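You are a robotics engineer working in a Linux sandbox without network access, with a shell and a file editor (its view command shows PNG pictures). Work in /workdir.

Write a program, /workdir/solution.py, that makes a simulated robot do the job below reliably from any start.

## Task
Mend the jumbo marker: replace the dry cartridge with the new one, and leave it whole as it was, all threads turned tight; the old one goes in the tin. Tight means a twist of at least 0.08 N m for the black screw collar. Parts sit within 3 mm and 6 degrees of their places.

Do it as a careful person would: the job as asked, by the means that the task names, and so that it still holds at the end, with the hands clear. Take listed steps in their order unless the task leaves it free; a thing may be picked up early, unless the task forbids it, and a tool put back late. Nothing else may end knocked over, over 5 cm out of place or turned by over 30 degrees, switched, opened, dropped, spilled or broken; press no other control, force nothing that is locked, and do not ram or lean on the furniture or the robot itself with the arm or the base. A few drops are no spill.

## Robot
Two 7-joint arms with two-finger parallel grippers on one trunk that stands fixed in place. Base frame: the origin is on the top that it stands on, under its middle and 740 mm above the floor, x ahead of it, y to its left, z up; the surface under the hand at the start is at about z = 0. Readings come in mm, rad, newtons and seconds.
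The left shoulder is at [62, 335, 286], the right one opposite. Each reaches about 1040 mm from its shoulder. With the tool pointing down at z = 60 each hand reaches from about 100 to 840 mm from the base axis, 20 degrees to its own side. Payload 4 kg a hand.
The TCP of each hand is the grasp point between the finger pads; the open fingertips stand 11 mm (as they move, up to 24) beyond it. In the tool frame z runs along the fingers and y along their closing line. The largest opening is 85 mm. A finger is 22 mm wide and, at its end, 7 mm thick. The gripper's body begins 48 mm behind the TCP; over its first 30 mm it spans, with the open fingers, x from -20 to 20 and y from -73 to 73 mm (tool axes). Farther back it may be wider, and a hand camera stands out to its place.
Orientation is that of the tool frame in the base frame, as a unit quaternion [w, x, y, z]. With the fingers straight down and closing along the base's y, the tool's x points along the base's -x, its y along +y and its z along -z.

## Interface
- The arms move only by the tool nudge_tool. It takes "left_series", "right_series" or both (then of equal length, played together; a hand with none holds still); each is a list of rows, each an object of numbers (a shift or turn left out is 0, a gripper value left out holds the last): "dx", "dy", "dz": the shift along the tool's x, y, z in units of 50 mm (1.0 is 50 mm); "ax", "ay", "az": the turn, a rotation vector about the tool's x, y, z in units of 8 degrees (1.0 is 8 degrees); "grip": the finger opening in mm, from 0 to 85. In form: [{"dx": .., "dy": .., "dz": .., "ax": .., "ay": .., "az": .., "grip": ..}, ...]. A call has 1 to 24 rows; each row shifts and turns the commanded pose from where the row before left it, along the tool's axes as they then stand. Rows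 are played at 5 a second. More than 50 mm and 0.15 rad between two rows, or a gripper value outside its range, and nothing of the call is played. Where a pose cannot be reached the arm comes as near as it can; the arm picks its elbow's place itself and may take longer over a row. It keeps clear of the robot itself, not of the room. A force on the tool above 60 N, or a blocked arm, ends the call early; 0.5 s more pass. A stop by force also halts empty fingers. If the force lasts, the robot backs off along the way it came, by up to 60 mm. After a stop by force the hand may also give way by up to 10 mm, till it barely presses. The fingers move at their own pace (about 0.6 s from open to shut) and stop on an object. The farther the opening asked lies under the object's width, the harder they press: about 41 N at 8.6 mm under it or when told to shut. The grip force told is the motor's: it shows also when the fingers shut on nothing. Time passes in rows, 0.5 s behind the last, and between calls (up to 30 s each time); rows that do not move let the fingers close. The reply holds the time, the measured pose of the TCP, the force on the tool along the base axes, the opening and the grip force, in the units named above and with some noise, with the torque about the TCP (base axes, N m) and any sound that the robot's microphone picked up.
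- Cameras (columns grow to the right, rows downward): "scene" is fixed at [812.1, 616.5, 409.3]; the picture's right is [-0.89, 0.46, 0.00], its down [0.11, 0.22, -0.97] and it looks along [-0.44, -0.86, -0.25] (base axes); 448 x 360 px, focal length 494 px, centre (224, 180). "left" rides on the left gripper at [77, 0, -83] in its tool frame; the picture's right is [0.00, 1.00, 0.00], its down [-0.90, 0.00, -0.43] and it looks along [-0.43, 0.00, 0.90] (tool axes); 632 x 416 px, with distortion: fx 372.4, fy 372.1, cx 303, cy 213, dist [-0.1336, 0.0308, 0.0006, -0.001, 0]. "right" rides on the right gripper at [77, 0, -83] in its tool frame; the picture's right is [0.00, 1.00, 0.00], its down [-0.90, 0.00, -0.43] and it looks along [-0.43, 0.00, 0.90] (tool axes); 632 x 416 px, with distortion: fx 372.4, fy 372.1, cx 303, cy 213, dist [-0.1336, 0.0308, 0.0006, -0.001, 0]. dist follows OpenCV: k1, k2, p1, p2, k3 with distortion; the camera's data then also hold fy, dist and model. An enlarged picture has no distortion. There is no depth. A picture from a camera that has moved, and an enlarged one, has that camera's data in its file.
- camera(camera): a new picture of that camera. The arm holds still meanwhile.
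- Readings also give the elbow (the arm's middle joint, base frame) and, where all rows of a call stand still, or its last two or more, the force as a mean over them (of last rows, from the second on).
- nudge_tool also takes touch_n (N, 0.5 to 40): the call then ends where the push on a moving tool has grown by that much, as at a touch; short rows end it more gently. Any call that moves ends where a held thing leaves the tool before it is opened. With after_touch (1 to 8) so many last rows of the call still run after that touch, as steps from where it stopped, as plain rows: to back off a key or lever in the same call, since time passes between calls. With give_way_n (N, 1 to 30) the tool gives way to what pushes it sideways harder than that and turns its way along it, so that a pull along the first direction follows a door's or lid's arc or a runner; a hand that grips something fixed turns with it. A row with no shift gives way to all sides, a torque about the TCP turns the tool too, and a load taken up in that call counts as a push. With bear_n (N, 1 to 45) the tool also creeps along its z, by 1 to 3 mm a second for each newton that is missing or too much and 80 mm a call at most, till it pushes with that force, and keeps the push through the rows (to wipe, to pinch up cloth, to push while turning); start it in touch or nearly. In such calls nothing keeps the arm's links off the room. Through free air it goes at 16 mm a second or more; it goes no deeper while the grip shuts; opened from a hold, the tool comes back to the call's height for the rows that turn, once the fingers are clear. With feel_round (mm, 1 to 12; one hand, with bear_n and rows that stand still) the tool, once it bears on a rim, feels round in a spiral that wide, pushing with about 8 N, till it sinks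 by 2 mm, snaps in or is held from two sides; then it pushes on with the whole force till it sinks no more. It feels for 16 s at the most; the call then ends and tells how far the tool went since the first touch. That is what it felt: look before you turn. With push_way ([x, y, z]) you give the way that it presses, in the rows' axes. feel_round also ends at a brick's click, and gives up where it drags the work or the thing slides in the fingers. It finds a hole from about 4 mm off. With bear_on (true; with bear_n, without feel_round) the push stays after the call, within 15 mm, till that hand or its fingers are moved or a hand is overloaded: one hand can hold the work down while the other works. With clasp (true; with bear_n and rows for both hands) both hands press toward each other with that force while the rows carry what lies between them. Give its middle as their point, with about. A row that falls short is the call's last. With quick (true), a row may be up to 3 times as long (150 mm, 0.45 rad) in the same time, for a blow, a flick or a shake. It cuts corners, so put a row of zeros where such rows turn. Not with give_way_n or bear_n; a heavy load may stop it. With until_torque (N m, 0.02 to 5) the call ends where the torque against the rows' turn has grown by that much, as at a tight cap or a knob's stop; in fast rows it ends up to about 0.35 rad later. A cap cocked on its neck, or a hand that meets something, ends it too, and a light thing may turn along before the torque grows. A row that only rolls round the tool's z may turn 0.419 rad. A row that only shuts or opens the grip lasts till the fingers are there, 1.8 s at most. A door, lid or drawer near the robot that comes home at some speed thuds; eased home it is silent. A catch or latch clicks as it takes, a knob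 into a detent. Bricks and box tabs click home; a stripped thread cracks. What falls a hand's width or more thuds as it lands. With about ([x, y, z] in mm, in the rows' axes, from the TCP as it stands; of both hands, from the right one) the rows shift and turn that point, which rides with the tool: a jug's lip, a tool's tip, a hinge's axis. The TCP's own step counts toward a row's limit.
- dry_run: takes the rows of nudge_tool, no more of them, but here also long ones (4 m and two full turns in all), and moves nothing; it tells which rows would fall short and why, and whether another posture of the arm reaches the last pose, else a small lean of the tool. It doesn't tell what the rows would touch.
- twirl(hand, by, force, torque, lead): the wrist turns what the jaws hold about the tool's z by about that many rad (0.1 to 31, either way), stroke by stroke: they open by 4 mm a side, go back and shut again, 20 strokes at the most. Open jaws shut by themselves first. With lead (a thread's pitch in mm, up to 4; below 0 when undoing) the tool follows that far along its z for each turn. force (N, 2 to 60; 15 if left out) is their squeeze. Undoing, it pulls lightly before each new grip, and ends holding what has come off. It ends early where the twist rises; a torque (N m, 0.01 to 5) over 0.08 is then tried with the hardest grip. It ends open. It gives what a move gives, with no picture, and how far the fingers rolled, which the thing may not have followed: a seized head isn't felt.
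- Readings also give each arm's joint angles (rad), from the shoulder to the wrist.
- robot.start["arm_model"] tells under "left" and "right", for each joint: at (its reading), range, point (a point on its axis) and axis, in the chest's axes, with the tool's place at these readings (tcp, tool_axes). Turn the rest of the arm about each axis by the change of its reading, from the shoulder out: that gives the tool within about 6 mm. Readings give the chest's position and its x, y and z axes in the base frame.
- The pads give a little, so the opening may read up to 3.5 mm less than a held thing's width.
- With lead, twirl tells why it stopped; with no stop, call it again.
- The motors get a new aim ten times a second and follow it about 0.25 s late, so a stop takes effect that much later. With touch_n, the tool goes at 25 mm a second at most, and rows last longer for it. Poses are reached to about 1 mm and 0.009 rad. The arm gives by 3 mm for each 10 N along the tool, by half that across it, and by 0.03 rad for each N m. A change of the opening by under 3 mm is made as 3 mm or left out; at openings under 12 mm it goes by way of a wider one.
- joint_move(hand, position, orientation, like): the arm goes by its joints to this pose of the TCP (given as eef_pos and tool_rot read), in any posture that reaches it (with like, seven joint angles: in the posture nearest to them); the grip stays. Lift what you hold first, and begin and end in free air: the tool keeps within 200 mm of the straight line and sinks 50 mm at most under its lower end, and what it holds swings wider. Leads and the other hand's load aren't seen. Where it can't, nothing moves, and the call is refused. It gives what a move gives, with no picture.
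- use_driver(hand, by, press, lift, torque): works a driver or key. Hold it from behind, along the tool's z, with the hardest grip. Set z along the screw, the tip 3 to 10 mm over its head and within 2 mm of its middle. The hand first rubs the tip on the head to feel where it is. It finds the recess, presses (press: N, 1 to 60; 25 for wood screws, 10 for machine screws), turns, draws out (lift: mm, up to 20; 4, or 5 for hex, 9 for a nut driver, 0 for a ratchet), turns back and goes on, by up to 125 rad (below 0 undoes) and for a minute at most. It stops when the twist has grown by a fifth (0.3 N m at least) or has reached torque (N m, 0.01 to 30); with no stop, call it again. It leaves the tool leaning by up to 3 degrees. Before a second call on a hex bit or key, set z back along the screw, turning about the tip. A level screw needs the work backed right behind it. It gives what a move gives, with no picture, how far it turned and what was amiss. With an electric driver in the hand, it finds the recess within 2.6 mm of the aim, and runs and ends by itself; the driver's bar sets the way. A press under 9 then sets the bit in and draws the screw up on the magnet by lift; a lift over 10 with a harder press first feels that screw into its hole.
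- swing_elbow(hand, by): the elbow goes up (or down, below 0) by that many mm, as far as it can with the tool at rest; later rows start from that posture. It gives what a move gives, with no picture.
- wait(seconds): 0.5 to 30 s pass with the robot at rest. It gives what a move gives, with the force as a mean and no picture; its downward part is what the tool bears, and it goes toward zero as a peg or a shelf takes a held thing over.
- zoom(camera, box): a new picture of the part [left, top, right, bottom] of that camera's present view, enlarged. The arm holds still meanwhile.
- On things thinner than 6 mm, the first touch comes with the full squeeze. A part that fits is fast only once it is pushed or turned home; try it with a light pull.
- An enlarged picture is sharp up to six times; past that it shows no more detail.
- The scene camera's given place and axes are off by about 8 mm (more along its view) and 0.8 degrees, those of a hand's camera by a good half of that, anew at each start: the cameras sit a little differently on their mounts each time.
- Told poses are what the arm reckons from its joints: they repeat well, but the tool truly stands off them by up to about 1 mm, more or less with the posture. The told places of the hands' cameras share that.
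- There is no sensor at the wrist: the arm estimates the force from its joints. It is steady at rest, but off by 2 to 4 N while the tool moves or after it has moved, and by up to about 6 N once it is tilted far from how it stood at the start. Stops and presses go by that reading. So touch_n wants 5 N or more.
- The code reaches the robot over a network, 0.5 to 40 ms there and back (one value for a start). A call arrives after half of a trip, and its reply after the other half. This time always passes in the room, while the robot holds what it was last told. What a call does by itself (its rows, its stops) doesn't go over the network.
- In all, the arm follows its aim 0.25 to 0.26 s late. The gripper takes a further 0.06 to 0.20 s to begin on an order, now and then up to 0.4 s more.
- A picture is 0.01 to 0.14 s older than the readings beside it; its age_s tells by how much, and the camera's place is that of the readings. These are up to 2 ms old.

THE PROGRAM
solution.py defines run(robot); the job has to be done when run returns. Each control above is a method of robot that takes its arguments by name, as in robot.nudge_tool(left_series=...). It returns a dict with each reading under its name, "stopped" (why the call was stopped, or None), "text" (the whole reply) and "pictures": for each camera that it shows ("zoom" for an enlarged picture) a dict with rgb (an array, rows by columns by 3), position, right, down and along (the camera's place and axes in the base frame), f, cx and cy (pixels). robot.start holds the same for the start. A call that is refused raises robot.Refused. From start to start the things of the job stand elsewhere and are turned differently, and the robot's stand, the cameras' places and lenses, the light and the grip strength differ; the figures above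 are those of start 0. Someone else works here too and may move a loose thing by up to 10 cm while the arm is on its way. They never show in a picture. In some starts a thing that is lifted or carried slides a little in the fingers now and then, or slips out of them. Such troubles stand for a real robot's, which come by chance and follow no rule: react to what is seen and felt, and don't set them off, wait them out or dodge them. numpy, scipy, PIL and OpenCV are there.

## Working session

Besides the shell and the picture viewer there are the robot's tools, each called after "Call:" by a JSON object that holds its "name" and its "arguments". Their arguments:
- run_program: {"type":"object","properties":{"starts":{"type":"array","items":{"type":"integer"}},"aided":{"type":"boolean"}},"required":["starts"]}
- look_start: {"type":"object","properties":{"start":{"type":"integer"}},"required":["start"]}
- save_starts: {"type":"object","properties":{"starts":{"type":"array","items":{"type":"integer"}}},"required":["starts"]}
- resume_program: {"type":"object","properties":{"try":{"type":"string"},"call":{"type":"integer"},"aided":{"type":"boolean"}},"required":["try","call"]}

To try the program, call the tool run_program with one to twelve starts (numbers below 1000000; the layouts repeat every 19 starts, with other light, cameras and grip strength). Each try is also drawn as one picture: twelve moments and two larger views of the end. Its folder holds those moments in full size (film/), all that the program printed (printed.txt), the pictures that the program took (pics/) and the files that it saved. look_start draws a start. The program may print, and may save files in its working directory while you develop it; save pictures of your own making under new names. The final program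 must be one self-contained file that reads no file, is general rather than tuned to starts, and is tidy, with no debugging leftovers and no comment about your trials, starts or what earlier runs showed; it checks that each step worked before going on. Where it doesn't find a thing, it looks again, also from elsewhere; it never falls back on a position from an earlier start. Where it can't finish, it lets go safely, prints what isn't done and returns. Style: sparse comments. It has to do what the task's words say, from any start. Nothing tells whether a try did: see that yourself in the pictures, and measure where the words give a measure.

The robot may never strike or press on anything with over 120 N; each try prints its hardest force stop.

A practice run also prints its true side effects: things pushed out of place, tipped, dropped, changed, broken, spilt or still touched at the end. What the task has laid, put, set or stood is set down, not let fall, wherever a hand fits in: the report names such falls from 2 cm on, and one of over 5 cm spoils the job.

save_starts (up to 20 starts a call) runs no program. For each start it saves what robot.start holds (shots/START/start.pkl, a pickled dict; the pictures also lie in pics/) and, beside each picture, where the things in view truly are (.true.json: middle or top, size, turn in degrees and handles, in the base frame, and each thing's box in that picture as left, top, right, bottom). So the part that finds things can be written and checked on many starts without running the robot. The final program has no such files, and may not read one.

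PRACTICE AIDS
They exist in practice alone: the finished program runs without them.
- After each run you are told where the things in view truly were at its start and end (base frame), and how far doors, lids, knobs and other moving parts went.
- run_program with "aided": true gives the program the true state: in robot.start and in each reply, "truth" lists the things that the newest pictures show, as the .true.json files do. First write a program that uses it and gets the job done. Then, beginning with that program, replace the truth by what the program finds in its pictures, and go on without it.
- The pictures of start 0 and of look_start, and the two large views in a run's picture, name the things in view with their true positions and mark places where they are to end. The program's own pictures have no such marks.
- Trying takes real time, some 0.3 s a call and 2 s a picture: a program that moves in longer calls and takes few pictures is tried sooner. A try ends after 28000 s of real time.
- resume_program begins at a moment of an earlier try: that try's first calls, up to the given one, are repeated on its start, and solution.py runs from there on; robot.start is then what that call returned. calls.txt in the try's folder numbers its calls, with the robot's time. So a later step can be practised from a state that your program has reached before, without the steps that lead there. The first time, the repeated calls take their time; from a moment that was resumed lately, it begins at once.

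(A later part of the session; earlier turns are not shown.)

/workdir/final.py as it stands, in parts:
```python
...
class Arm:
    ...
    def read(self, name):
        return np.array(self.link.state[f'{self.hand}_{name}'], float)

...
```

```bash
cd /workdir; cp old/final_c2f8.py solution.py; n=$(ls runs | tail -1 | cut -c1-3); for d in runs/${n}_*; do echo "== $d"; grep -E "##|REFUSED|Traceback|heard" $d/log.txt | cut -c1-150 | grep -vE "^[0-9]+ nud" | head -60; done
```

```text
== runs/063_start17
      ## tin 0.928997 [ 247.51 -119.31   36.  ] 44
      ## survey [ -1.03   1.21  -9.11   0.14   0.02   0.05 374.31  48.4  -44.98  -0.26   0.09  -0.19   0.1    0.09   0.05] [0.99 0.99 0.69 0.83 0.86]
      ## board [1.33 0.46 0.18] [1.   0.91]
      ## sight cap [-0.41  0.04 -0.32] 0.9715909090909091
      ## reseat -0.39999999999997726 0.0999999999999659
      ## inspect cap [-0.19  0.22  1.17] [0.94 2.07] 0.5873015873015873
      ## sight collar [-0.19 -0.56 -0.6 ] 0.5637254901960784
      ## reseat -0.4000000000000057 0.09999999999999432
      ## inspect collar [-0.72 -0.32  0.26] [ 1.04 -0.51] 0.6966292134831461
      ## sight nib [-0.91 -0.76  1.14] 1.0
      ## reseat -0.5 0.09999999999999432
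      ## inspect nib [ 0.   -0.26 -0.77] [-1.44  0.3 ] 0.9655172413793104
      ## inspect nib [-0.04 -0.2  -0.01] [-1.53  0.12] 0.9137931034482759
      ## sight dry cartridge [-0.65 -1.   -0.18] 0.7865168539325843
      ## reseat -0.4000000000000057 0.29999999999999716
      ## sight dry cartridge [-0.97 -0.41 31.96] 0.751937984496124
      ## reseat 1.9000000000000057 0.29999999999999716
      ## inspect dry cartridge [-0.03  0.01 -0.38] [-0.28 -0.18] 0.5818181818181818
      ## inspect dry cartridge [-0.07 -0.11 -2.42] [-1.33 -0.54] 0.5802469135802469
      ## tin 0.8603093 [ 246.01 -123.31   36.  ] 44
      ## tin 0.6959697 [ 249.51 -122.31   36.  ] 44
      ## tin 0.79589444 [ 248.01 -123.81   36.  ] 44
      ## in tin Pose(middle=array([ 250.77, -122.57,   23.01]), axis=array([0.43, 0.9 , 0.  ])) 0.6375
      ## board [ 0.5  -0.18  0.27] [1.   0.89]
      ## refind new cartridge [-0.74  0.23  0.01] 0.8450704225352113
      ## inspect new cartridge [ 0.1  -0.43 -0.06] [-0.62 -0.02] 0.7559523809523809
      ## inspect new cartridge [-0.29  0.41  1.01] [-0.8  -0.28] 0.7619047619047619
      ## sight new cartridge [ 0.01 -1.21 34.56] 0.8402777777777778
      ## sight new cartridge [ 0.36 -1.43  0.05] 0.9032258064516129
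      ## refind nib [-0.03 -0.5  -0.01] 0.6
      ## inspect nib [ 0.03  0.07 -2.5 ] [-0.65 -0.33] 0.8793103448275862
      ## inspect nib [-0.05 -0.05 -0.21] [-0.38 -0.58] 0.6551724137931034
      ## sight nib [ 0.05 -1.54  0.71] 0.7
      ## refind collar [ 0.54 -0.58 -0.02] 0.9811320754716981
      ## inspect collar [ 0.16 -0.31 -1.02] [ 0.79 -0.2 ] 0.807909604519774
      ## inspect collar [ 0.14 -0.1   1.42] [ 1.12 -0.13] 0.7231638418079096
      ## sight collar [-0.   -1.26  4.89] 0.6197183098591549
      ## sight collar [-0.04 -1.37 -1.39] 0.6407766990291263
      ## refind cap [-0.32 -0.39 -0.02] 1.0
      ## inspect cap [-0.07  0.18 -0.42] [0.61 0.68] 0.5403225806451613
      ## inspect cap [-0.11  0.05 -0.51] [1.27 2.12] 0.5967741935483871
      ## sight cap [-0.19 -1.86  0.84] 0.9719101123595506
      ## sight cap [ 0.3  -2.04 -0.43] 0.9209039548022598
== runs/063_start18
      ## tin 0.81738955 [ 461. -269.   36.] 88
      ## survey [ -4.28  -0.76   6.63   0.07   0.05   0.05 430.29 -50.71  -0.08  -0.21   0.15  -0.07  -0.26  -0.1   -0.17] [0.99 1.   0.7  0.85 0.9 ]
      ## board [ 0.18 -0.18  0.01] [0.66 0.84]
      ## sight cap [ 0.86  0.06 -0.02] 1.0
      ## reseat -0.5 -0.9000000000000057
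      ## inspect cap [ 0.18 -0.56  0.08] [ 0.68 -0.58] 0.8819444444444444
      ## sight collar [ 0.61  0.06 -0.44] 0.6177777777777778
      ## reseat -0.5 -1.0999999999999943
      ## inspect collar [ 0.31 -0.16  0.04] [ 0.77 -0.17] 0.782608695652174
      ## sight nib [ 0.57 -0.32  1.2 ] 1.0
      ## reseat -0.30000000000001137 -1.0999999999999943
      ## inspect nib [ 0.03  0.1  -0.67] [-1.43 -1.18] 0.8714285714285714
      ## inspect nib [ 0.04 -0.   -0.  ] [-1.67 -1.5 ] 0.8028169014084507
      ## sight dry cartridge [ 0.44 -0.41 -0.06] 0.6464646464646465
      ## reseat -0.20000000000001705 -0.7999999999999972
      ## sight dry cartridge [ 0.2  -0.92 17.03] 0.717948717948718
      ## reseat 1.700000000000017 -0.7000000000000028
      ## inspect dry cartridge [ 0.09 -0.24 -1.63] [ 0.31 -0.14] 0.5803108808290155
      ## inspect dry cartridge [-0.04 -0.05 -1.77] [-0.48 -0.38] 0.5585106382978723
      ## tin 0.86890346 [ 459.5 -260.5   36. ] 92
      ## tin 0.69393957 [ 463.  -259.5   36. ] 88
      ## tin 0.82590157 [ 461.5 -261.    36. ] 88
      ## in tin Pose(middle=array([ 460.74, -256.86,   23.03]), axis=array([-0.31,  0.95, -0.  ])) 0.7349397590361446
      ## board [0.22 0.02 0.  ] [0.78 0.82]
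      ## refind new cartridge [-0.2   0.18 -0.02] 0.8289473684210527
      ## inspect new cartridge [-0.02 -0.35  0.62] [-0.81 -0.08] 0.7864583333333334
      ## inspect new cartridge [-0.15 -0.13 -0.38] [-0.74 -0.18] 0.7864583333333334
      ## inspect new cartridge [-0.06 -0.01 -0.44] [-0.31  0.02] 0.46632124352331605
      ## sight new cartridge [ 0.72 -0.8  39.25] 0.70625
      ## sight new cartridge [ 1.53 -1.47 -0.2 ] 0.6938775510204082
      ## refind nib [ 0.51 -0.57 -0.01] 0.7
      ## inspect nib [ 0.12 -0.03  1.22] [-0.38 -1.07] 0.8028169014084507
      ## inspect nib [-0.05  0.1  -0.3 ] [ 0.39 -1.96] 0.647887323943662
      ## sight nib [ 1.92 -2.26  1.1 ] 0.7090909090909091
      ## refind collar [ 0.45 -0.48 -0.03] 0.9642857142857143
      ## inspect collar [ 0.27 -0.18  2.24] [ 1.35 -0.68] 0.5761904761904761
      ## inspect collar [ 0.39 -0.33 -0.27] [1.13 0.03] 0.6857142857142857
      ## sight collar [ 1.5  -1.24  5.4 ] 0.6367521367521367
      ## sight collar [ 1.45 -1.29  0.02] 0.6106194690265486
      ## refind cap [ 1.63 -0.89 -0.02] 0.9705882352941176
      ## inspect cap [ 0.31 -0.65  0.28] [-0.55 -0.77] 0.8194444444444444
      ## inspect cap [ 0.12 -0.3   0.21] [-0.26 -0.79] 0.8402777777777778
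      ## sight cap [ 1.81 -1.04  1.21] 1.0
      ## sight cap [ 2.01 -2.1  -0.15] 0.9897959183673469
== runs/063_start2
      ## tin 0.72831047 [ 506.15 -219.92   36.  ] 88
      ## survey [ -2.83  -6.83   7.3   -0.    -0.36   0.24 479.31  -0.27  -0.01  -0.09   0.07   0.06  -0.09   0.06   0.04] [0.99 0.99 0.68 0.85 0.86]
      ## board [0.04 0.22 0.03] [0.66 0.8 ]
      ## sight cap [-0.27 -0.35  0.14] 1.0
      ## reseat 0.0 -0.7999999999999972
      ## inspect cap [-0.06 -0.37  0.23] [ 1.12 -0.6 ] 0.7397260273972602
      ## sight collar [ 0.03 -0.16 -1.46] 0.45374449339207046
      ## reseat 0.0 -0.7999999999999972
      ## inspect collar [-0.47 -0.22  1.69] [-0.56 -0.04] 0.6038961038961039
      ## sight nib [-0.1  -0.07  1.12] 1.0
      ## reseat -0.19999999999998863 -0.7999999999999972
      ## inspect nib [ 0.    0.12 -0.92] [-1.19 -0.13] 0.958904109589041
      ## inspect nib [0.01 0.18 0.08] [-1.55 -0.39] 0.8082191780821918
      ## sight dry cartridge [-0.16 -0.25  0.17] 0.6767676767676768
      ## reseat -0.19999999999998863 -0.6999999999999886
      ## sight dry cartridge [-0.83  0.23 32.62] 0.7430555555555556
      ## reseat 2.0 -0.7000000000000028
      ## inspect dry cartridge [-0.02 -0.02  0.35] [-0.38  0.22] 0.625615763546798
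      ## inspect dry cartridge [-0.03 -0.06 -0.03] [-0.42  0.13] 0.645320197044335
      ## tin 0.8507054 [ 509.65 -211.42   36.  ] 88
      ## tin 0.6857055 [ 510.65 -207.92   36.  ] 88
      ## tin 0.8011122 [ 509.15 -211.92   36.  ] 92
      ## in tin Pose(middle=array([ 510.29, -208.9 ,   23.06]), axis=array([-0.31,  0.95,  0.  ])) 0.9156626506024096
      ## board [ 0.39 -0.   -0.02] [0.78 0.81]
      ## refind new cartridge [-0.19  0.    0.02] 0.8354430379746836
      ## inspect new cartridge [-0.36  0.12  0.01] [-0.36 -0.04] 0.6818181818181818
      ## inspect new cartridge [-0.13 -0.36  1.35] [-1.01  0.03] 0.7437185929648241
      ## sight new cartridge [-0.08 -0.18 36.22] 0.7960526315789473
      ## sight new cartridge [ 0.29 -0.95  0.37] 0.75
      ## refind nib [ 0.48 -0.21 -0.  ] 0.75
      ## inspect nib [-0.02  0.21 -0.54] [-1.81 -1.05] 0.971830985915493
      ## inspect nib [-0.12  0.3   0.06] [-0.99 -1.55] 0.7323943661971831
      ## sight nib [ 0.4  -1.45  0.96] 0.7241379310344828
      ## refind collar [ 1.05 -0.04 -0.04] 0.7321428571428571
      ## inspect collar [-0.12 -0.23 -0.49] [ 0.44 -0.7 ] 0.5885714285714285
      ## inspect collar [-0.05  0.1   0.25] [-0.08 -0.36] 0.5714285714285714
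      ## sight collar [ 0.71 -0.58  4.6 ] 0.6452991452991453
      ## sight collar [ 0.59 -0.91 -0.94] 0.4956140350877193
      ## refind cap [ 1.68  0.86 -0.01] 1.0
      ## inspect cap [-0.21 -0.25  0.01] [ 1.39 -0.89] 0.821917808219178
      ## inspect cap [-0.17 -0.15 -0.09] [ 2.05 -0.93] 0.821917808219178
      ## sight cap [ 0.93 -1.06  1.18] 1.0
      ## sight cap [ 1.38 -1.54  0.04] 0.9899497487437185
== runs/063_start410
      ## tin 0.8761045 [ 458.31 -160.33   36.  ] 92
      ## survey [  0.44   1.14  -1.46   0.16  -0.1    0.22 430.62  50.02  -0.26  -0.19  -0.02  -0.33   0.48   0.4    0.47] [0.73 0.78 0.55 0.61 0.57]
      ## board [-0.31  0.86  0.12] [0.68 0.8 ]
      ## sight cap [1.13 0.29 0.22] 0.9731182795698925
      ## reseat -0.5 -0.6999999999999886
      ## inspect cap [-0.43  0.01 -0.09] [1.96 1.71] 0.8888888888888888
      ## sight collar [ 1.17  0.37 -1.59] 0.5841121495327103
      ## reseat -0.30000000000001137 -0.7000000000000028
      ## inspect collar [ 0.39  0.37 -0.02] [ 0.92 -0.75] 0.7447916666666666
      ## sight nib [0.75 0.3  1.08] 1.0
      ## reseat -0.09999999999999432 -0.7000000000000028
      ## inspect nib [-0.06  0.12 -1.09] [-0.   -0.28] 1.0
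      ## inspect nib [ 0.12 -0.27  0.09] [-0.67 -0.56] 1.0
      ## sight dry cartridge [ 1.12 -0.    0.31] 0.693069306930693
      ## reseat -0.19999999999998863 -0.8999999999999915
      ## sight dry cartridge [ 1.29  0.39 26.72] 0.7697841726618705
      ## reseat 4.099999999999994 -0.8000000000000114
      ## inspect dry cartridge [ 0.1  -0.25 -0.18] [-0.37  0.26] 0.6145251396648045
      ## inspect dry cartridge [ 0.04 -0.03 -0.02] [-0.38  0.11] 0.6089385474860335
      ## tin 0.88637745 [ 461.81 -159.33   36.  ] 88
      ## tin 0.64374053 [ 460.31 -155.83   36.  ] 92
      ## tin 0.81825674 [ 461.31 -159.83   36.  ] 88
      ## in tin Pose(middle=array([ 458.  , -153.18,   23.04]), axis=array([-0.37,  0.93, -0.  ])) 0.9135802469135802
      ## board [-0.27  0.24  0.1 ] [0.77 0.82]
      ## refind new cartridge [-0.45 -0.4   0.06] 0.75
      ## inspect new cartridge [-0.19 -0.33  0.35] [-0.5   0.15] 0.8435754189944135
      ## inspect new cartridge [-0.31  0.11  0.35] [-0.57  0.05] 0.8100558659217877
      ## sight new cartridge [ 1.95 -0.14 36.78] 0.7622377622377622
      ## sight new cartridge [ 2.06 -0.59  0.28] 0.6989247311827957
      ## refind nib [-0.4   0.48 -0.  ] 0.75
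      ## inspect nib [ 0.1  -0.11  1.53] [-0.95 -0.75] 1.0
      ## inspect nib [-0.05  0.13  0.46] [-0.14 -0.81] 0.7575757575757576
      ## sight nib [ 2.7  -0.39  1.17] 0.7037037037037037
      ## refind collar [ 0.35  0.32 -0.02] 0.9245283018867925
      ## inspect collar [0.17 0.03 3.92] [ 0.78 -0.53] 0.6091370558375635
      ## inspect collar [0.27 0.07 0.43] [-0.06 -0.29] 0.601010101010101
      ## inspect collar [ 0.14  0.05 -0.49] [-0.46 -0.44] 0.5969387755102041
      ## inspect collar [ 0.18  0.13 -0.08] [-0.03 -0.21] 0.6395939086294417
      ## inspect collar [0.07 0.23 0.28] [ 0.36 -0.54] 0.6224489795918368
      ## inspect collar [ 0.1  -0.12 -0.82] [ 0.51 -0.34] 0.6717948717948717
      ## sight collar [2.38 0.18 3.91] 0.6787330316742082
      ## sight collar [ 2.1  -0.86 -1.24] 0.5233644859813084
      ## refind cap [ 1.56 -0.13  0.  ] 1.0
      ## inspect cap [-0.14  0.28  0.81] [-1.12  1.24] 0.6119402985074627
      ## inspect cap [-0.13  0.22  0.1 ] [-1.33  1.38] 0.6962962962962963
      ## sight cap [ 3.16 -1.1   1.15] 0.9086021505376344
      ## sight cap [ 3.12 -1.07 -0.56] 0.842391304347826
== runs/063_start5
      ## tin 0.8669943 [ 453.5 -156.5   36. ] 88
      ## survey [  2.28  -4.81  -6.29   0.14  -0.1    0.14 429.77  50.33   0.01   0.13   0.12   0.09   0.07  -0.08   0.21] [0.99 1.   0.67 0.86 0.88]
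      ## board [0.09 0.86 0.06] [0.66 0.8 ]
      ## sight cap [0.58 0.27 0.05] 1.0
      ## reseat -0.29999999999998295 -0.5999999999999801
      ## inspect cap [-0.24  0.52  0.5 ] [ 0.73 -0.81] 0.5769230769230769
      ## sight collar [ 0.64  0.35 -0.27] 0.49528301886792453
      ## reseat -0.4000000000000057 -0.5999999999999943
      ## inspect collar [ 0.23  0.11 -0.93] [ 0.67 -0.4 ] 0.7734806629834254
      ## sight nib [0.37 0.29 1.23] 1.0
      ## reseat -0.30000000000001137 -0.5999999999999943
      ## inspect nib [-0.07  0.4  -0.23] [-0.92 -0.  ] 1.0
      ## inspect nib [-0.02  0.08 -0.76] [-0.89  0.09] 0.71875
      ## sight dry cartridge [ 0.66  0.29 -0.06] 0.6923076923076923
      ## reseat -0.19999999999998863 -0.5999999999999943
      ## sight dry cartridge [ 0.95  0.81 30.02] 0.7538461538461538
      ## reseat 2.8000000000000114 -0.5999999999999943
      ## inspect dry cartridge [-0.12  0.46 -2.2 ] [-1.25 -0.01] 0.6374269005847953
      ## inspect dry cartridge [-0.01  0.12  0.11] [-1.42 -0.01] 0.6491228070175439
      ## tin 0.8891737 [ 459.5 -160.5   36. ] 92
      ## tin 0.68127203 [ 463. -157.   36.] 88
      ## tin 0.82194686 [ 459.  -158.5   36. ] 92
      ## in tin Pose(middle=array([ 462.13, -152.5 ,   23.04]), axis=array([-0.31,  0.95, -0.  ])) 0.9012345679012346
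      ## board [ 0.45 -0.19  0.11] [0.77 0.8 ]
      ## refind new cartridge [ 0.2   0.04 -0.01] 0.8648648648648649
      ## inspect new cartridge [-0.33  0.46  0.26] [-0.29  0.14] 0.7808988764044944
      ## inspect new cartridge [-0.16  0.08  0.28] [-0.59 -0.01] 0.8156424581005587
      ## sight new cartridge [ 1.51 -0.02 32.91] 0.8148148148148148
      ## sight new cartridge [ 1.8  -0.02  0.08] 0.7575757575757576
      ## refind nib [ 0.05 -0.27 -0.  ] 0.75
      ## inspect nib [ 0.04 -0.08 -1.97] [-0.6  -0.22] 1.0
      ## inspect nib [-0.04  0.41 -0.79] [0.03 0.66] 0.7580645161290323
      ## sight nib [1.62 0.39 1.76] 0.7222222222222222
      ## sight nib [1.52 0.41 1.57] 0.6851851851851852
      ## sight nib [1.57 0.63 1.31] 0.7222222222222222
      ## refind collar [ 0.78 -0.67 -0.03] 0.8867924528301887
      ## inspect collar [0.03 0.34 0.12] [0.11 0.18] 0.654054054054054
      ## inspect collar [-0.01  0.42 -0.38] [0.32 0.19] 0.625
      ## sight collar [1.33 0.53 4.41] 0.631336405529954
      ## sight collar [ 1.18  0.14 -0.16] 0.5094339622641509
      ## refind cap [ 1.28 -0.86 -0.01] 1.0
      ## inspect cap [-0.26  0.49 -3.92] [1.37 0.52] 0.8015873015873016
      ## inspect cap [-0.13  0.38  0.12] [1.68 0.77] 0.7857142857142857
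      ## sight cap [ 1.58 -0.47  1.03] 1.0
      ## sight cap [ 1.69 -0.61  0.33] 1.0
== runs/063_start7
      ## tin 0.76093227 [ 511.28 -210.58   36.  ] 92
      ## survey [  3.6   -1.26   9.2    0.16   0.07   0.1  480.58  -0.53  -0.01  -0.13   0.17  -0.04  -0.28  -0.15  -0.25] [1.   1.   0.67 0.84 0.82]
      ## board [0.06 0.47 0.04] [0.68 0.79]
      ## sight cap [ 0.2  -0.23 -0.14] 1.0
      ## reseat -0.09999999999999432 -0.20000000000003126
      ## inspect cap [0.02 0.27 0.51] [-0.25  0.75] 0.8187919463087249
      ## sight collar [ 0.87 -0.23 -1.2 ] 0.4690265486725664
      ## reseat -0.5 -0.20000000000000284
      ## inspect collar [0.45 0.13 0.23] [ 0.21 -0.16] 0.6985645933014354
      ## sight nib [ 0.59 -0.36  1.42] 1.0
      ## reseat -0.20000000000001705 -0.20000000000000284
      ## inspect nib [ 0.19 -0.55 -1.  ] [-1.08 -0.66] 0.8591549295774648
      ## inspect nib [-0.13 -0.07 -1.95] [-1.37 -0.73] 0.6666666666666666
      ## sight dry cartridge [ 0.65 -0.7   0.01] 0.7289719626168224
      ## LOST dry cartridge [481.9  -2.6 175.2] call:386 < play:478 < <genexpr>:508 < shift:508 < draw:1069 < discard:1261 < persist:956 < run:1329
      ## lost dry cartridge [481.9  -2.6 175.2]
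      ## sight dry cartridge [ 0.75 -2.14 14.91] 0.6956521739130435
      ## sight dry cartridge [ 0.62 -1.95 14.82] 0.6724137931034483
      ## reseat 2.8000000000000114 0.0
      ## inspect dry cartridge [ 0.04  0.   -0.23] [-0.2  -0.14] 0.6632653061224489
      ## inspect dry cartridge [0.05 0.07 0.  ] [-0.18 -0.08] 0.673469387755102
      ## tin 0.85996526 [ 509.78 -212.08   36.  ] 88
      ## tin 0.6868308 [ 513.28 -208.58   36.  ] 88
      ## tin 0.78226316 [ 509.28 -210.08   36.  ] 88
      ## in tin Pose(middle=array([ 514.4 , -213.71,   22.99]), axis=array([-0.31,  0.95, -0.  ])) 0.8452380952380952
      ## board [-0.05 -0.02 -0.  ] [0.78 0.8 ]
      ## refind new cartridge [-0.05  0.6   0.02] 0.8289473684210527
      ## inspect new cartridge [-0.04 -0.09 -0.14] [-0.53 -0.16] 0.766497461928934
      ## inspect new cartridge [-0.01 -0.    0.09] [-0.58 -0.18] 0.7766497461928934
      ## inspect new cartridge [-0.15  0.09  1.05] [-1.51 -0.76] 0.5329949238578681
      ## sight new cartridge [-0.05 -1.38 39.41] 0.7792207792207793
      ## sight new cartridge [ 0.96 -1.74  0.2 ] 0.7070707070707071
      ## refind nib [-0.15 -0.04 -0.  ] 0.8
      ## inspect nib [ 0.17 -0.21 -0.19] [-1.43 -0.53] 0.8309859154929577
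      ## inspect nib [-0.12 -0.29 -0.4 ] [-0.97  0.29] 0.704225352112676
      ## sight nib [ 0.86 -1.5   1.09] 0.7321428571428571
      ## refind collar [-0.49 -0.76 -0.04] 0.8421052631578947
      ## inspect collar [0.19 0.11 2.2 ] [ 0.56 -0.52] 0.7150259067357513
      ## inspect collar [ 0.08 -0.06 -0.17] [ 1.31 -0.53] 0.5816326530612245
      ## sight collar [ 1.51 -1.    4.27] 0.5822784810126582
      ## sight collar [ 1.31 -1.27 -0.62] 0.46956521739130436
      ## refind cap [ 0.05 -1.97 -0.02] 1.0
      ## inspect cap [0.02 0.27 0.68] [-0.97  0.47] 0.7432432432432432
      ## inspect cap [-0.02 -0.   -3.66] [-1.01  1.14] 0.7482517482517482
      ## sight cap [ 1.35 -1.04  1.12] 1.0
      ## sight cap [ 1.65 -1.91 -0.09] 0.99
```

```bash
cd /workdir && cat src/*.py | grep -v '# dev$' > /tmp/f.py && md5sum /tmp/f.py final.py solution.py && cp final.py solution.py && python -c "import ast;ast.parse(open('solution.py').read())" && wc solution.py && grep -n "truth\|open(\|pickle\|imwrite\|dev" solution.py | head -20
```

```text
fd33c87013ab42f6e8fb7d9bbe81f8d6  /tmp/f.py
fd33c87013ab42f6e8fb7d9bbe81f8d6  final.py
c2f85023f30382d798233fed8cb4f4cb  solution.py
 1321  7579 63309 solution.py
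```

```bash
cd /workdir && diff old/final_c2f8.py final.py; ls
```

```text
395a396
>         self.blind = link.state['pictures'][hand]['rgb'].std() < 5
459,461c460,462
<     def cover(self, view):
<         """Hides this hand's fingers in a view."""
<         for box in fingers(self.width):
---
>     def cover(self, view, wrist=False):
>         """Hides this hand's fingers, and its wrist if asked, in a view."""
>         for box in fingers(self.width) + (WRIST if wrist else []):
687a689,690
>             if right.blind:
>                 return self.hold_barrel()
719c722
<         for part, pose in {**self.loose, **({arm.part: arm.load} if arm.part else {})}.items():
---
>         for part, pose in {**self.loose, **{each.part: each.load for each in self.link.arms if each.part}}.items():
725c728,735
<     def find_tin(self, near):
---
>     def tin_views(self, but=None):
>         """Views of the tin's end of the board, from one place after another; by the left camera if the right is blind."""
>         left, right = self.left, self.right
>         if right.blind:
>             for az in left.in_range(*self.yaw + np.array([180, 225, 270])):
>                 self.travel(left, self.on_board((30, 0, 0)), az, 0, OVERVIEW, grip=85)
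>                 yield right.cover(self.screened(left, but), wrist=True)
>             return
728,729c738,743
<                 self.travel(self.right, self.on_board(np.add(TIN_SPOT, spot)), height=OVERVIEW)
<             score, place, yaw = spot_oblong(self.screened(self.right), 'grey', TIN_HALF, TIN_RIM - 1, near, 160)
---
>                 self.travel(right, self.on_board(np.add(TIN_SPOT, spot)), height=OVERVIEW)
>             yield self.screened(right, but)
> 
>     def find_tin(self, near):
>         for view in self.tin_views():
>             score, place, yaw = spot_oblong(view, 'grey', TIN_HALF, TIN_RIM - 1, near, 160)
741c755
<         pose, match = locate([right.cover(right.look())], DRY, guesses, (8, 8, 0.5, 1, 1, 12), 9)
---
>         pose, match = locate([next(self.tin_views(DRY))], DRY, guesses, (8, 8, 0.5, 1, 1, 12), 9)
745a760,761
>         if arm.blind:
>             raise Trouble(f'the {part.name} got away, and the {arm.hand} camera shows nothing')
807a824,831
>     def side_view(self):
>         """A second view of the marker: by the right camera or, if that is blind, by the left one turned about it."""
>         left, right = self.left, self.right
>         if not right.blind:
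>             return left.cover(right.cover(right.look()))
>         self.travel(left, self.axis, left.az + 120)
>         return left.cover(left.look())
> 
810c834
<         left, right = self.left, self.right
---
>         left = self.left
816c840
<             views = [left.cover(left.look()), left.cover(right.cover(right.look()))]
---
>             views = [left.cover(left.look()), self.side_view()]
826,827c850,851
<         left, right = self.left, self.right
<         views = [left.look()] + ([left.cover(right.cover(right.look()))] if from_side else [])
---
>         left, from_side = self.left, from_side and not self.right.blind
>         views = [left.look()] + ([self.side_view()] if from_side else [])
__pycache__
check_043.png
check_410.png
check_ends.png
check_moved.png
check_moved2.png
dev
final.py
mk.sh
old
pics
probe_blank.py
probe_lift.py
probe_readings.py
probe_wait.py
runs
shots
solution.py
src
start0
summ.py
v
```

```bash
cd /workdir && md5sum solution.py final.py && ls runs | tail -5
```

```text
fd33c87013ab42f6e8fb7d9bbe81f8d6  solution.py
fd33c87013ab42f6e8fb7d9bbe81f8d6  final.py
063_start18
063_start2
063_start410
063_start5
063_start7
```

Call:
{"name": "run_program", "arguments": {"starts": [700,701,702,703,704,705,706,707,708,709,710,711]}}

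```text
start 700: the program ran to its end; ended at 486 s after 375 calls; force stops 0; side effects: none; picture: runs/064_start700/film.png
truly, at the start (base frame, mm): cartridge middle [424.0, 170.0, 69.0], turned 90.0 degrees; black screw collar middle [430.0, 0.0, 122.0], turned 90.0 degrees; jumbo marker cap middle [430.0, 0.0, 150.0], turned 90.0 degrees; tin top [460.0, -210.0, 13.0], turned 90.0 degrees; jumbo marker barrel middle [430.0, 0.0, 63.0], turned 90.0 degrees; refill work board middle [460.0, 0.0, 22.0], turned 90.0 degrees; jumbo marker leaflet middle [175.0, -2.0, 133.0], turned 88.0 degrees; tin middle [460.0, -210.0, 23.0], turned 90.0 degrees
truly, at the end (base frame, mm): black screw collar middle [430.0, -1.0, 122.0], turned -153.0 degrees; jumbo marker cap middle [430.0, -1.0, 150.0], turned 90.0 degrees; dry cartridge middle [459.0, -208.0, 23.0], turned 18.0 degrees; tin top [460.0, -210.0, 13.0], turned 90.0 degrees; jumbo marker barrel middle [430.0, -1.0, 63.0], turned 88.0 degrees; tin middle [460.0, -210.0, 23.0], turned 90.0 degrees; refill work board middle [460.0, 0.0, 22.0], turned 90.0 degrees; jumbo marker leaflet middle [175.0, -2.0, 133.0], turned 88.0 degrees

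start 701: the program ran to its end; ended at 616 s after 442 calls; force stops 0; side effects: none; picture: runs/064_start701/film.png
truly, at the start (base frame, mm): cartridge middle [491.0, 174.0, 69.0], turned 45.0 degrees; black screw collar middle [375.0, 49.0, 122.0], turned 45.0 degrees; jumbo marker cap middle [375.0, 49.0, 150.0], turned 45.0 degrees; tin top [247.0, -120.0, 13.0], turned 45.0 degrees; jumbo marker leaflet middle [273.0, 298.0, 133.0], turned 43.0 degrees; jumbo marker barrel middle [375.0, 49.0, 63.0], turned 45.0 degrees; refill work board middle [396.0, 28.0, 22.0], turned 45.0 degrees
truly, at the end (base frame, mm): felt nib middle [375.0, 49.0, 138.0], turned 2.0 degrees; black screw collar middle [375.0, 49.0, 122.0], turned 151.0 degrees; jumbo marker cap middle [375.0, 49.0, 150.0], turned 150.0 degrees; dry cartridge middle [248.0, -117.0, 23.0], turned -26.0 degrees; tin top [248.0, -121.0, 13.0], turned 45.0 degrees; jumbo marker barrel middle [375.0, 49.0, 63.0], turned 32.0 degrees; refill work board middle [396.0, 28.0, 22.0], turned 45.0 degrees; tin middle [248.0, -121.0, 23.0], turned 45.0 degrees; jumbo marker leaflet middle [273.0, 298.0, 133.0], turned 43.0 degrees

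start 702: the program ran to its end; ended at 501 s after 392 calls; force stops 0; side effects: none; picture: runs/064_start702/film.png
truly, at the start (base frame, mm): cartridge middle [424.0, 120.0, 69.0], turned 90.0 degrees; black screw collar middle [430.0, -50.0, 122.0], turned 90.0 degrees; jumbo marker cap middle [430.0, -50.0, 150.0], turned 90.0 degrees; tin top [460.0, -260.0, 13.0], turned 90.0 degrees; jumbo marker barrel middle [430.0, -50.0, 63.0], turned 90.0 degrees; tin middle [460.0, -260.0, 23.0], turned 90.0 degrees; jumbo marker leaflet middle [180.0, 2.0, 133.0], turned 92.0 degrees; refill work board middle [460.0, -50.0, 22.0], turned 90.0 degrees
truly, at the end (base frame, mm): black screw collar middle [430.0, -51.0, 122.0], turned -154.0 degrees; jumbo marker cap middle [430.0, -51.0, 150.0], turned 90.0 degrees; dry cartridge middle [459.0, -258.0, 23.0], turned 22.0 degrees; tin top [460.0, -261.0, 13.0], turned 90.0 degrees; jumbo marker barrel middle [430.0, -51.0, 63.0], turned 88.0 degrees; tin middle [460.0, -261.0, 23.0], turned 90.0 degrees; refill work board middle [460.0, -51.0, 22.0], turned 90.0 degrees; jumbo marker leaflet middle [180.0, 2.0, 133.0], turned 92.0 degrees

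start 703: the program ran to its end; ended at 515 s after 395 calls; force stops 0; side effects: none; picture: runs/064_start703/film.png
truly, at the start (base frame, mm): cartridge middle [424.0, 170.0, 69.0], turned 90.0 degrees; black screw collar middle [430.0, 0.0, 122.0], turned 90.0 degrees; jumbo marker cap middle [430.0, 0.0, 150.0], turned 90.0 degrees; tin top [460.0, -210.0, 13.0], turned 90.0 degrees; tin middle [460.0, -210.0, 23.0], turned 90.0 degrees; jumbo marker barrel middle [430.0, 0.0, 63.0], turned 90.0 degrees; jumbo marker leaflet middle [184.0, -44.0, 133.0], turned 92.0 degrees; refill work board middle [460.0, 0.0, 22.0], turned 90.0 degrees
truly, at the end (base frame, mm): black screw collar middle [430.0, -1.0, 122.0], turned -153.0 degrees; jumbo marker cap middle [430.0, -1.0, 150.0], turned 90.0 degrees; dry cartridge middle [459.0, -207.0, 23.0], turned 18.0 degrees; tin top [460.0, -210.0, 13.0], turned 90.0 degrees; jumbo marker barrel middle [430.0, -1.0, 63.0], turned 87.0 degrees; tin middle [460.0, -210.0, 23.0], turned 90.0 degrees; refill work board middle [460.0, 0.0, 22.0], turned 90.0 degrees; jumbo marker leaflet middle [184.0, -44.0, 133.0], turned 92.0 degrees

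start 704: the program ran to its end; ended at 510 s after 384 calls; force stops 0; side effects: none; picture: runs/064_start704/film.png
truly, at the start (base frame, mm): cartridge middle [424.0, 170.0, 69.0], turned 90.0 degrees; black screw collar middle [430.0, 0.0, 122.0], turned 90.0 degrees; jumbo marker cap middle [430.0, 0.0, 150.0], turned 90.0 degrees; tin top [460.0, -210.0, 13.0], turned 90.0 degrees; jumbo marker barrel middle [430.0, 0.0, 63.0], turned 90.0 degrees; refill work board middle [460.0, 0.0, 22.0], turned 90.0 degrees; jumbo marker leaflet middle [184.0, 8.0, 133.0], turned 92.0 degrees; tin middle [460.0, -210.0, 23.0], turned 90.0 degrees
truly, at the end (base frame, mm): black screw collar middle [430.0, -1.0, 122.0], turned -154.0 degrees; jumbo marker cap middle [430.0, -1.0, 150.0], turned 90.0 degrees; dry cartridge middle [460.0, -212.0, 23.0], turned 22.0 degrees; tin top [460.0, -210.0, 13.0], turned 90.0 degrees; jumbo marker barrel middle [430.0, -1.0, 63.0], turned 86.0 degrees; tin middle [460.0, -210.0, 23.0], turned 90.0 degrees; refill work board middle [460.0, 0.0, 22.0], turned 90.0 degrees; jumbo marker leaflet middle [184.0, 8.0, 133.0], turned 92.0 degrees

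start 705: the program ran to its end; ended at 506 s after 377 calls; force stops 0; side effects: none; picture: runs/064_start705/film.png
truly, at the start (base frame, mm): cartridge middle [474.0, 170.0, 69.0], turned 90.0 degrees; black screw collar middle [480.0, 0.0, 122.0], turned 90.0 degrees; jumbo marker cap middle [480.0, 0.0, 150.0], turned 90.0 degrees; tin top [510.0, -210.0, 13.0], turned 90.0 degrees; tin middle [510.0, -210.0, 23.0], turned 90.0 degrees; jumbo marker barrel middle [480.0, 0.0, 63.0], turned 90.0 degrees; jumbo marker leaflet middle [231.0, -30.0, 133.0], turned 88.0 degrees; refill work board middle [510.0, 0.0, 22.0], turned 90.0 degrees
truly, at the end (base frame, mm): black screw collar middle [479.0, 0.0, 122.0], turned -153.0 degrees; jumbo marker cap middle [479.0, 0.0, 150.0], turned 91.0 degrees; dry cartridge middle [507.0, -212.0, 23.0], turned 22.0 degrees; tin top [509.0, -210.0, 13.0], turned 90.0 degrees; jumbo marker barrel middle [479.0, 0.0, 63.0], turned 87.0 degrees; tin middle [509.0, -210.0, 23.0], turned 90.0 degrees; refill work board middle [509.0, 0.0, 22.0], turned 90.0 degrees; jumbo marker leaflet middle [231.0, -30.0, 133.0], turned 88.0 degrees

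start 706: the program ran to its end; ended at 501 s after 377 calls; force stops 0; side effects: none; picture: runs/064_start706/film.png
truly, at the start (base frame, mm): cartridge middle [424.0, 170.0, 69.0], turned 90.0 degrees; black screw collar middle [430.0, 0.0, 122.0], turned 90.0 degrees; jumbo marker cap middle [430.0, 0.0, 150.0], turned 90.0 degrees; tin top [460.0, -210.0, 13.0], turned 90.0 degrees; tin middle [460.0, -210.0, 23.0], turned 90.0 degrees; jumbo marker barrel middle [430.0, 0.0, 63.0], turned 90.0 degrees; jumbo marker leaflet middle [178.0, -26.0, 133.0], turned 93.0 degrees; refill work board middle [460.0, 0.0, 22.0], turned 90.0 degrees
truly, at the end (base frame, mm): black screw collar middle [430.0, -1.0, 122.0], turned -152.0 degrees; jumbo marker cap middle [430.0, -1.0, 150.0], turned 90.0 degrees; dry cartridge middle [458.0, -211.0, 23.0], turned 22.0 degrees; tin top [460.0, -210.0, 13.0], turned 90.0 degrees; jumbo marker barrel middle [430.0, -1.0, 63.0], turned 87.0 degrees; tin middle [460.0, -210.0, 23.0], turned 90.0 degrees; refill work board middle [460.0, 0.0, 22.0], turned 90.0 degrees; jumbo marker leaflet middle [178.0, -26.0, 133.0], turned 93.0 degrees

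start 707: the program ran to its end; ended at 506 s after 397 calls; force stops 0; side effects: none; picture: runs/064_start707/film.png
truly, at the start (base frame, mm): cartridge middle [424.0, 170.0, 69.0], turned 90.0 degrees; black screw collar middle [430.0, 0.0, 122.0], turned 90.0 degrees; jumbo marker cap middle [430.0, 0.0, 150.0], turned 90.0 degrees; tin top [460.0, -210.0, 13.0], turned 90.0 degrees; jumbo marker barrel middle [430.0, 0.0, 63.0], turned 90.0 degrees; refill work board middle [460.0, 0.0, 22.0], turned 90.0 degrees; jumbo marker leaflet middle [175.0, -43.0, 133.0], turned 87.0 degrees; tin middle [460.0, -210.0, 23.0], turned 90.0 degrees
truly, at the end (base frame, mm): black screw collar middle [429.0, -1.0, 122.0], turned -155.0 degrees; jumbo marker cap middle [429.0, -1.0, 150.0], turned 90.0 degrees; dry cartridge middle [459.0, -216.0, 23.0], turned 22.0 degrees; tin top [460.0, -210.0, 13.0], turned 90.0 degrees; jumbo marker barrel middle [429.0, -1.0, 63.0], turned 86.0 degrees; tin middle [460.0, -210.0, 23.0], turned 90.0 degrees; refill work board middle [460.0, 0.0, 22.0], turned 90.0 degrees; jumbo marker leaflet middle [175.0, -43.0, 133.0], turned 87.0 degrees

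start 708: the program ran to its end; ended at 493 s after 377 calls; force stops 0; side effects: none; picture: runs/064_start708/film.png
truly, at the start (base frame, mm): cartridge middle [424.0, 220.0, 69.0], turned 90.0 degrees; black screw collar middle [430.0, 50.0, 122.0], turned 90.0 degrees; jumbo marker cap middle [430.0, 50.0, 150.0], turned 90.0 degrees; tin top [460.0, -160.0, 13.0], turned 90.0 degrees; tin middle [460.0, -160.0, 23.0], turned 90.0 degrees; jumbo marker barrel middle [430.0, 50.0, 63.0], turned 90.0 degrees; refill work board middle [460.0, 50.0, 22.0], turned 90.0 degrees; jumbo marker leaflet middle [183.0, 52.0, 133.0], turned 92.0 degrees
truly, at the end (base frame, mm): black screw collar middle [431.0, 50.0, 122.0], turned -153.0 degrees; jumbo marker cap middle [431.0, 50.0, 150.0], turned 90.0 degrees; dry cartridge middle [461.0, -156.0, 23.0], turned 22.0 degrees; tin top [460.0, -160.0, 13.0], turned 90.0 degrees; jumbo marker barrel middle [431.0, 50.0, 63.0], turned 87.0 degrees; tin middle [460.0, -160.0, 23.0], turned 90.0 degrees; refill work board middle [461.0, 50.0, 22.0], turned 90.0 degrees; jumbo marker leaflet middle [183.0, 52.0, 133.0], turned 92.0 degrees

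start 709: the program ran to its end; ended at 505 s after 381 calls; force stops 0; side effects: none; picture: runs/064_start709/film.png
truly, at the start (base frame, mm): cartridge middle [424.0, 220.0, 69.0], turned 90.0 degrees; black screw collar middle [430.0, 50.0, 122.0], turned 90.0 degrees; jumbo marker cap middle [430.0, 50.0, 150.0], turned 90.0 degrees; tin top [460.0, -160.0, 13.0], turned 90.0 degrees; jumbo marker leaflet middle [180.0, 9.0, 133.0], turned 87.0 degrees; jumbo marker barrel middle [430.0, 50.0, 63.0], turned 90.0 degrees; tin middle [460.0, -160.0, 23.0], turned 90.0 degrees; refill work board middle [460.0, 50.0, 22.0], turned 90.0 degrees
truly, at the end (base frame, mm): black screw collar middle [430.0, 49.0, 122.0], turned -150.0 degrees; jumbo marker cap middle [430.0, 49.0, 150.0], turned 91.0 degrees; dry cartridge middle [462.0, -158.0, 23.0], turned 22.0 degrees; tin top [460.0, -160.0, 13.0], turned 90.0 degrees; jumbo marker barrel middle [430.0, 49.0, 63.0], turned 90.0 degrees; tin middle [460.0, -160.0, 23.0], turned 90.0 degrees; refill work board middle [460.0, 50.0, 22.0], turned 90.0 degrees; jumbo marker leaflet middle [180.0, 9.0, 133.0], turned 87.0 degrees

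start 710: the program ran to its end; ended at 509 s after 376 calls; force stops 0; side effects: none; picture: runs/064_start710/film.png
truly, at the start (base frame, mm): cartridge middle [474.0, 170.0, 69.0], turned 90.0 degrees; black screw collar middle [480.0, 0.0, 122.0], turned 90.0 degrees; jumbo marker cap middle [480.0, 0.0, 150.0], turned 90.0 degrees; tin top [510.0, -210.0, 13.0], turned 90.0 degrees; jumbo marker barrel middle [480.0, 0.0, 63.0], turned 90.0 degrees; tin middle [510.0, -210.0, 23.0], turned 90.0 degrees; jumbo marker leaflet middle [229.0, -17.0, 133.0], turned 88.0 degrees; refill work board middle [510.0, 0.0, 22.0], turned 90.0 degrees
truly, at the end (base frame, mm): black screw collar middle [480.0, -1.0, 122.0], turned -149.0 degrees; jumbo marker cap middle [480.0, -1.0, 150.0], turned 90.0 degrees; dry cartridge middle [505.0, -210.0, 23.0], turned 19.0 degrees; tin top [510.0, -210.0, 13.0], turned 90.0 degrees; jumbo marker barrel middle [480.0, -1.0, 63.0], turned 91.0 degrees; tin middle [510.0, -210.0, 23.0], turned 90.0 degrees; refill work board middle [510.0, 0.0, 22.0], turned 90.0 degrees; jumbo marker leaflet middle [229.0, -17.0, 133.0], turned 88.0 degrees

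start 711: the program ran to its end; ended at 506 s after 388 calls; force stops 0; side effects: none; picture: runs/064_start711/film.png
truly, at the start (base frame, mm): cartridge middle [424.0, 170.0, 69.0], turned 90.0 degrees; black screw collar middle [430.0, 0.0, 122.0], turned 90.0 degrees; jumbo marker cap middle [430.0, 0.0, 150.0], turned 90.0 degrees; tin top [460.0, -210.0, 13.0], turned 90.0 degrees; jumbo marker barrel middle [430.0, 0.0, 63.0], turned 90.0 degrees; tin middle [460.0, -210.0, 23.0], turned 90.0 degrees; refill work board middle [460.0, 0.0, 22.0], turned 90.0 degrees; jumbo marker leaflet middle [174.0, -28.0, 133.0], turned 88.0 degrees
truly, at the end (base frame, mm): black screw collar middle [430.0, -1.0, 122.0], turned -153.0 degrees; jumbo marker cap middle [430.0, -1.0, 150.0], turned 90.0 degrees; dry cartridge middle [457.0, -210.0, 23.0], turned 22.0 degrees; tin top [460.0, -210.0, 13.0], turned 90.0 degrees; jumbo marker barrel middle [430.0, -1.0, 63.0], turned 87.0 degrees; tin middle [460.0, -210.0, 23.0], turned 90.0 degrees; refill work board middle [460.0, 0.0, 22.0], turned 90.0 degrees; jumbo marker leaflet middle [174.0, -28.0, 133.0], turned 88.0 degrees
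```

```bash
cd /workdir && for d in runs/064_start*; do echo "$d printed=$(wc -c < $d/printed.txt) $(awk '{print $0}' $d/calls.txt | grep -oE '\b(nudge_tool|zoom|camera|wait|twirl|joint_move|dry_run|swing_elbow)\b' | sort | uniq -c | tr -s ' \n' ' ')"; done; cat runs/064_start*/printed.txt; ls runs/064_start701 runs/064_start701/film; head -5 runs/064_start701/calls.txt
```

```text
runs/064_start700 printed=0  61 camera 51 dry_run 2 joint_move 259 nudge_tool 2 twirl 
runs/064_start701 printed=0  68 camera 67 dry_run 5 joint_move 293 nudge_tool 3 twirl 2 wait 4 zoom 
runs/064_start702 printed=0  61 camera 51 dry_run 2 joint_move 276 nudge_tool 2 twirl 
runs/064_start703 printed=0  61 camera 51 dry_run 2 joint_move 279 nudge_tool 2 twirl 
runs/064_start704 printed=0  61 camera 51 dry_run 2 joint_move 268 nudge_tool 2 twirl 
runs/064_start705 printed=0  61 camera 51 dry_run 2 joint_move 261 nudge_tool 2 twirl 
runs/064_start706 printed=0  61 camera 51 dry_run 2 joint_move 261 nudge_tool 2 twirl 
runs/064_start707 printed=0  61 camera 51 dry_run 2 joint_move 281 nudge_tool 2 twirl 
runs/064_start708 printed=0  61 camera 51 dry_run 2 joint_move 261 nudge_tool 2 twirl 
runs/064_start709 printed=0  61 camera 51 dry_run 2 joint_move 264 nudge_tool 3 twirl 
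runs/064_start710 printed=0  61 camera 51 dry_run 2 joint_move 259 nudge_tool 3 twirl 
runs/064_start711 printed=0  61 camera 51 dry_run 2 joint_move 272 nudge_tool 2 twirl 
runs/064_start701:
calls.txt
film
film.png
pics
printed.txt
solution.py

runs/064_start701/film:
00_0s.png
01_35s.png
02_63s.png
03_96s.png
04_136s.png
05_170s.png
06_201s.png
07_252s.png
08_316s.png
09_392s.png
10_497s.png
11_616s.png
1 2.8 s nudge_tool
2 2.8 s camera
3 3.0 s dry_run
4 4.3 s nudge_tool
5 4.3 s camera
```

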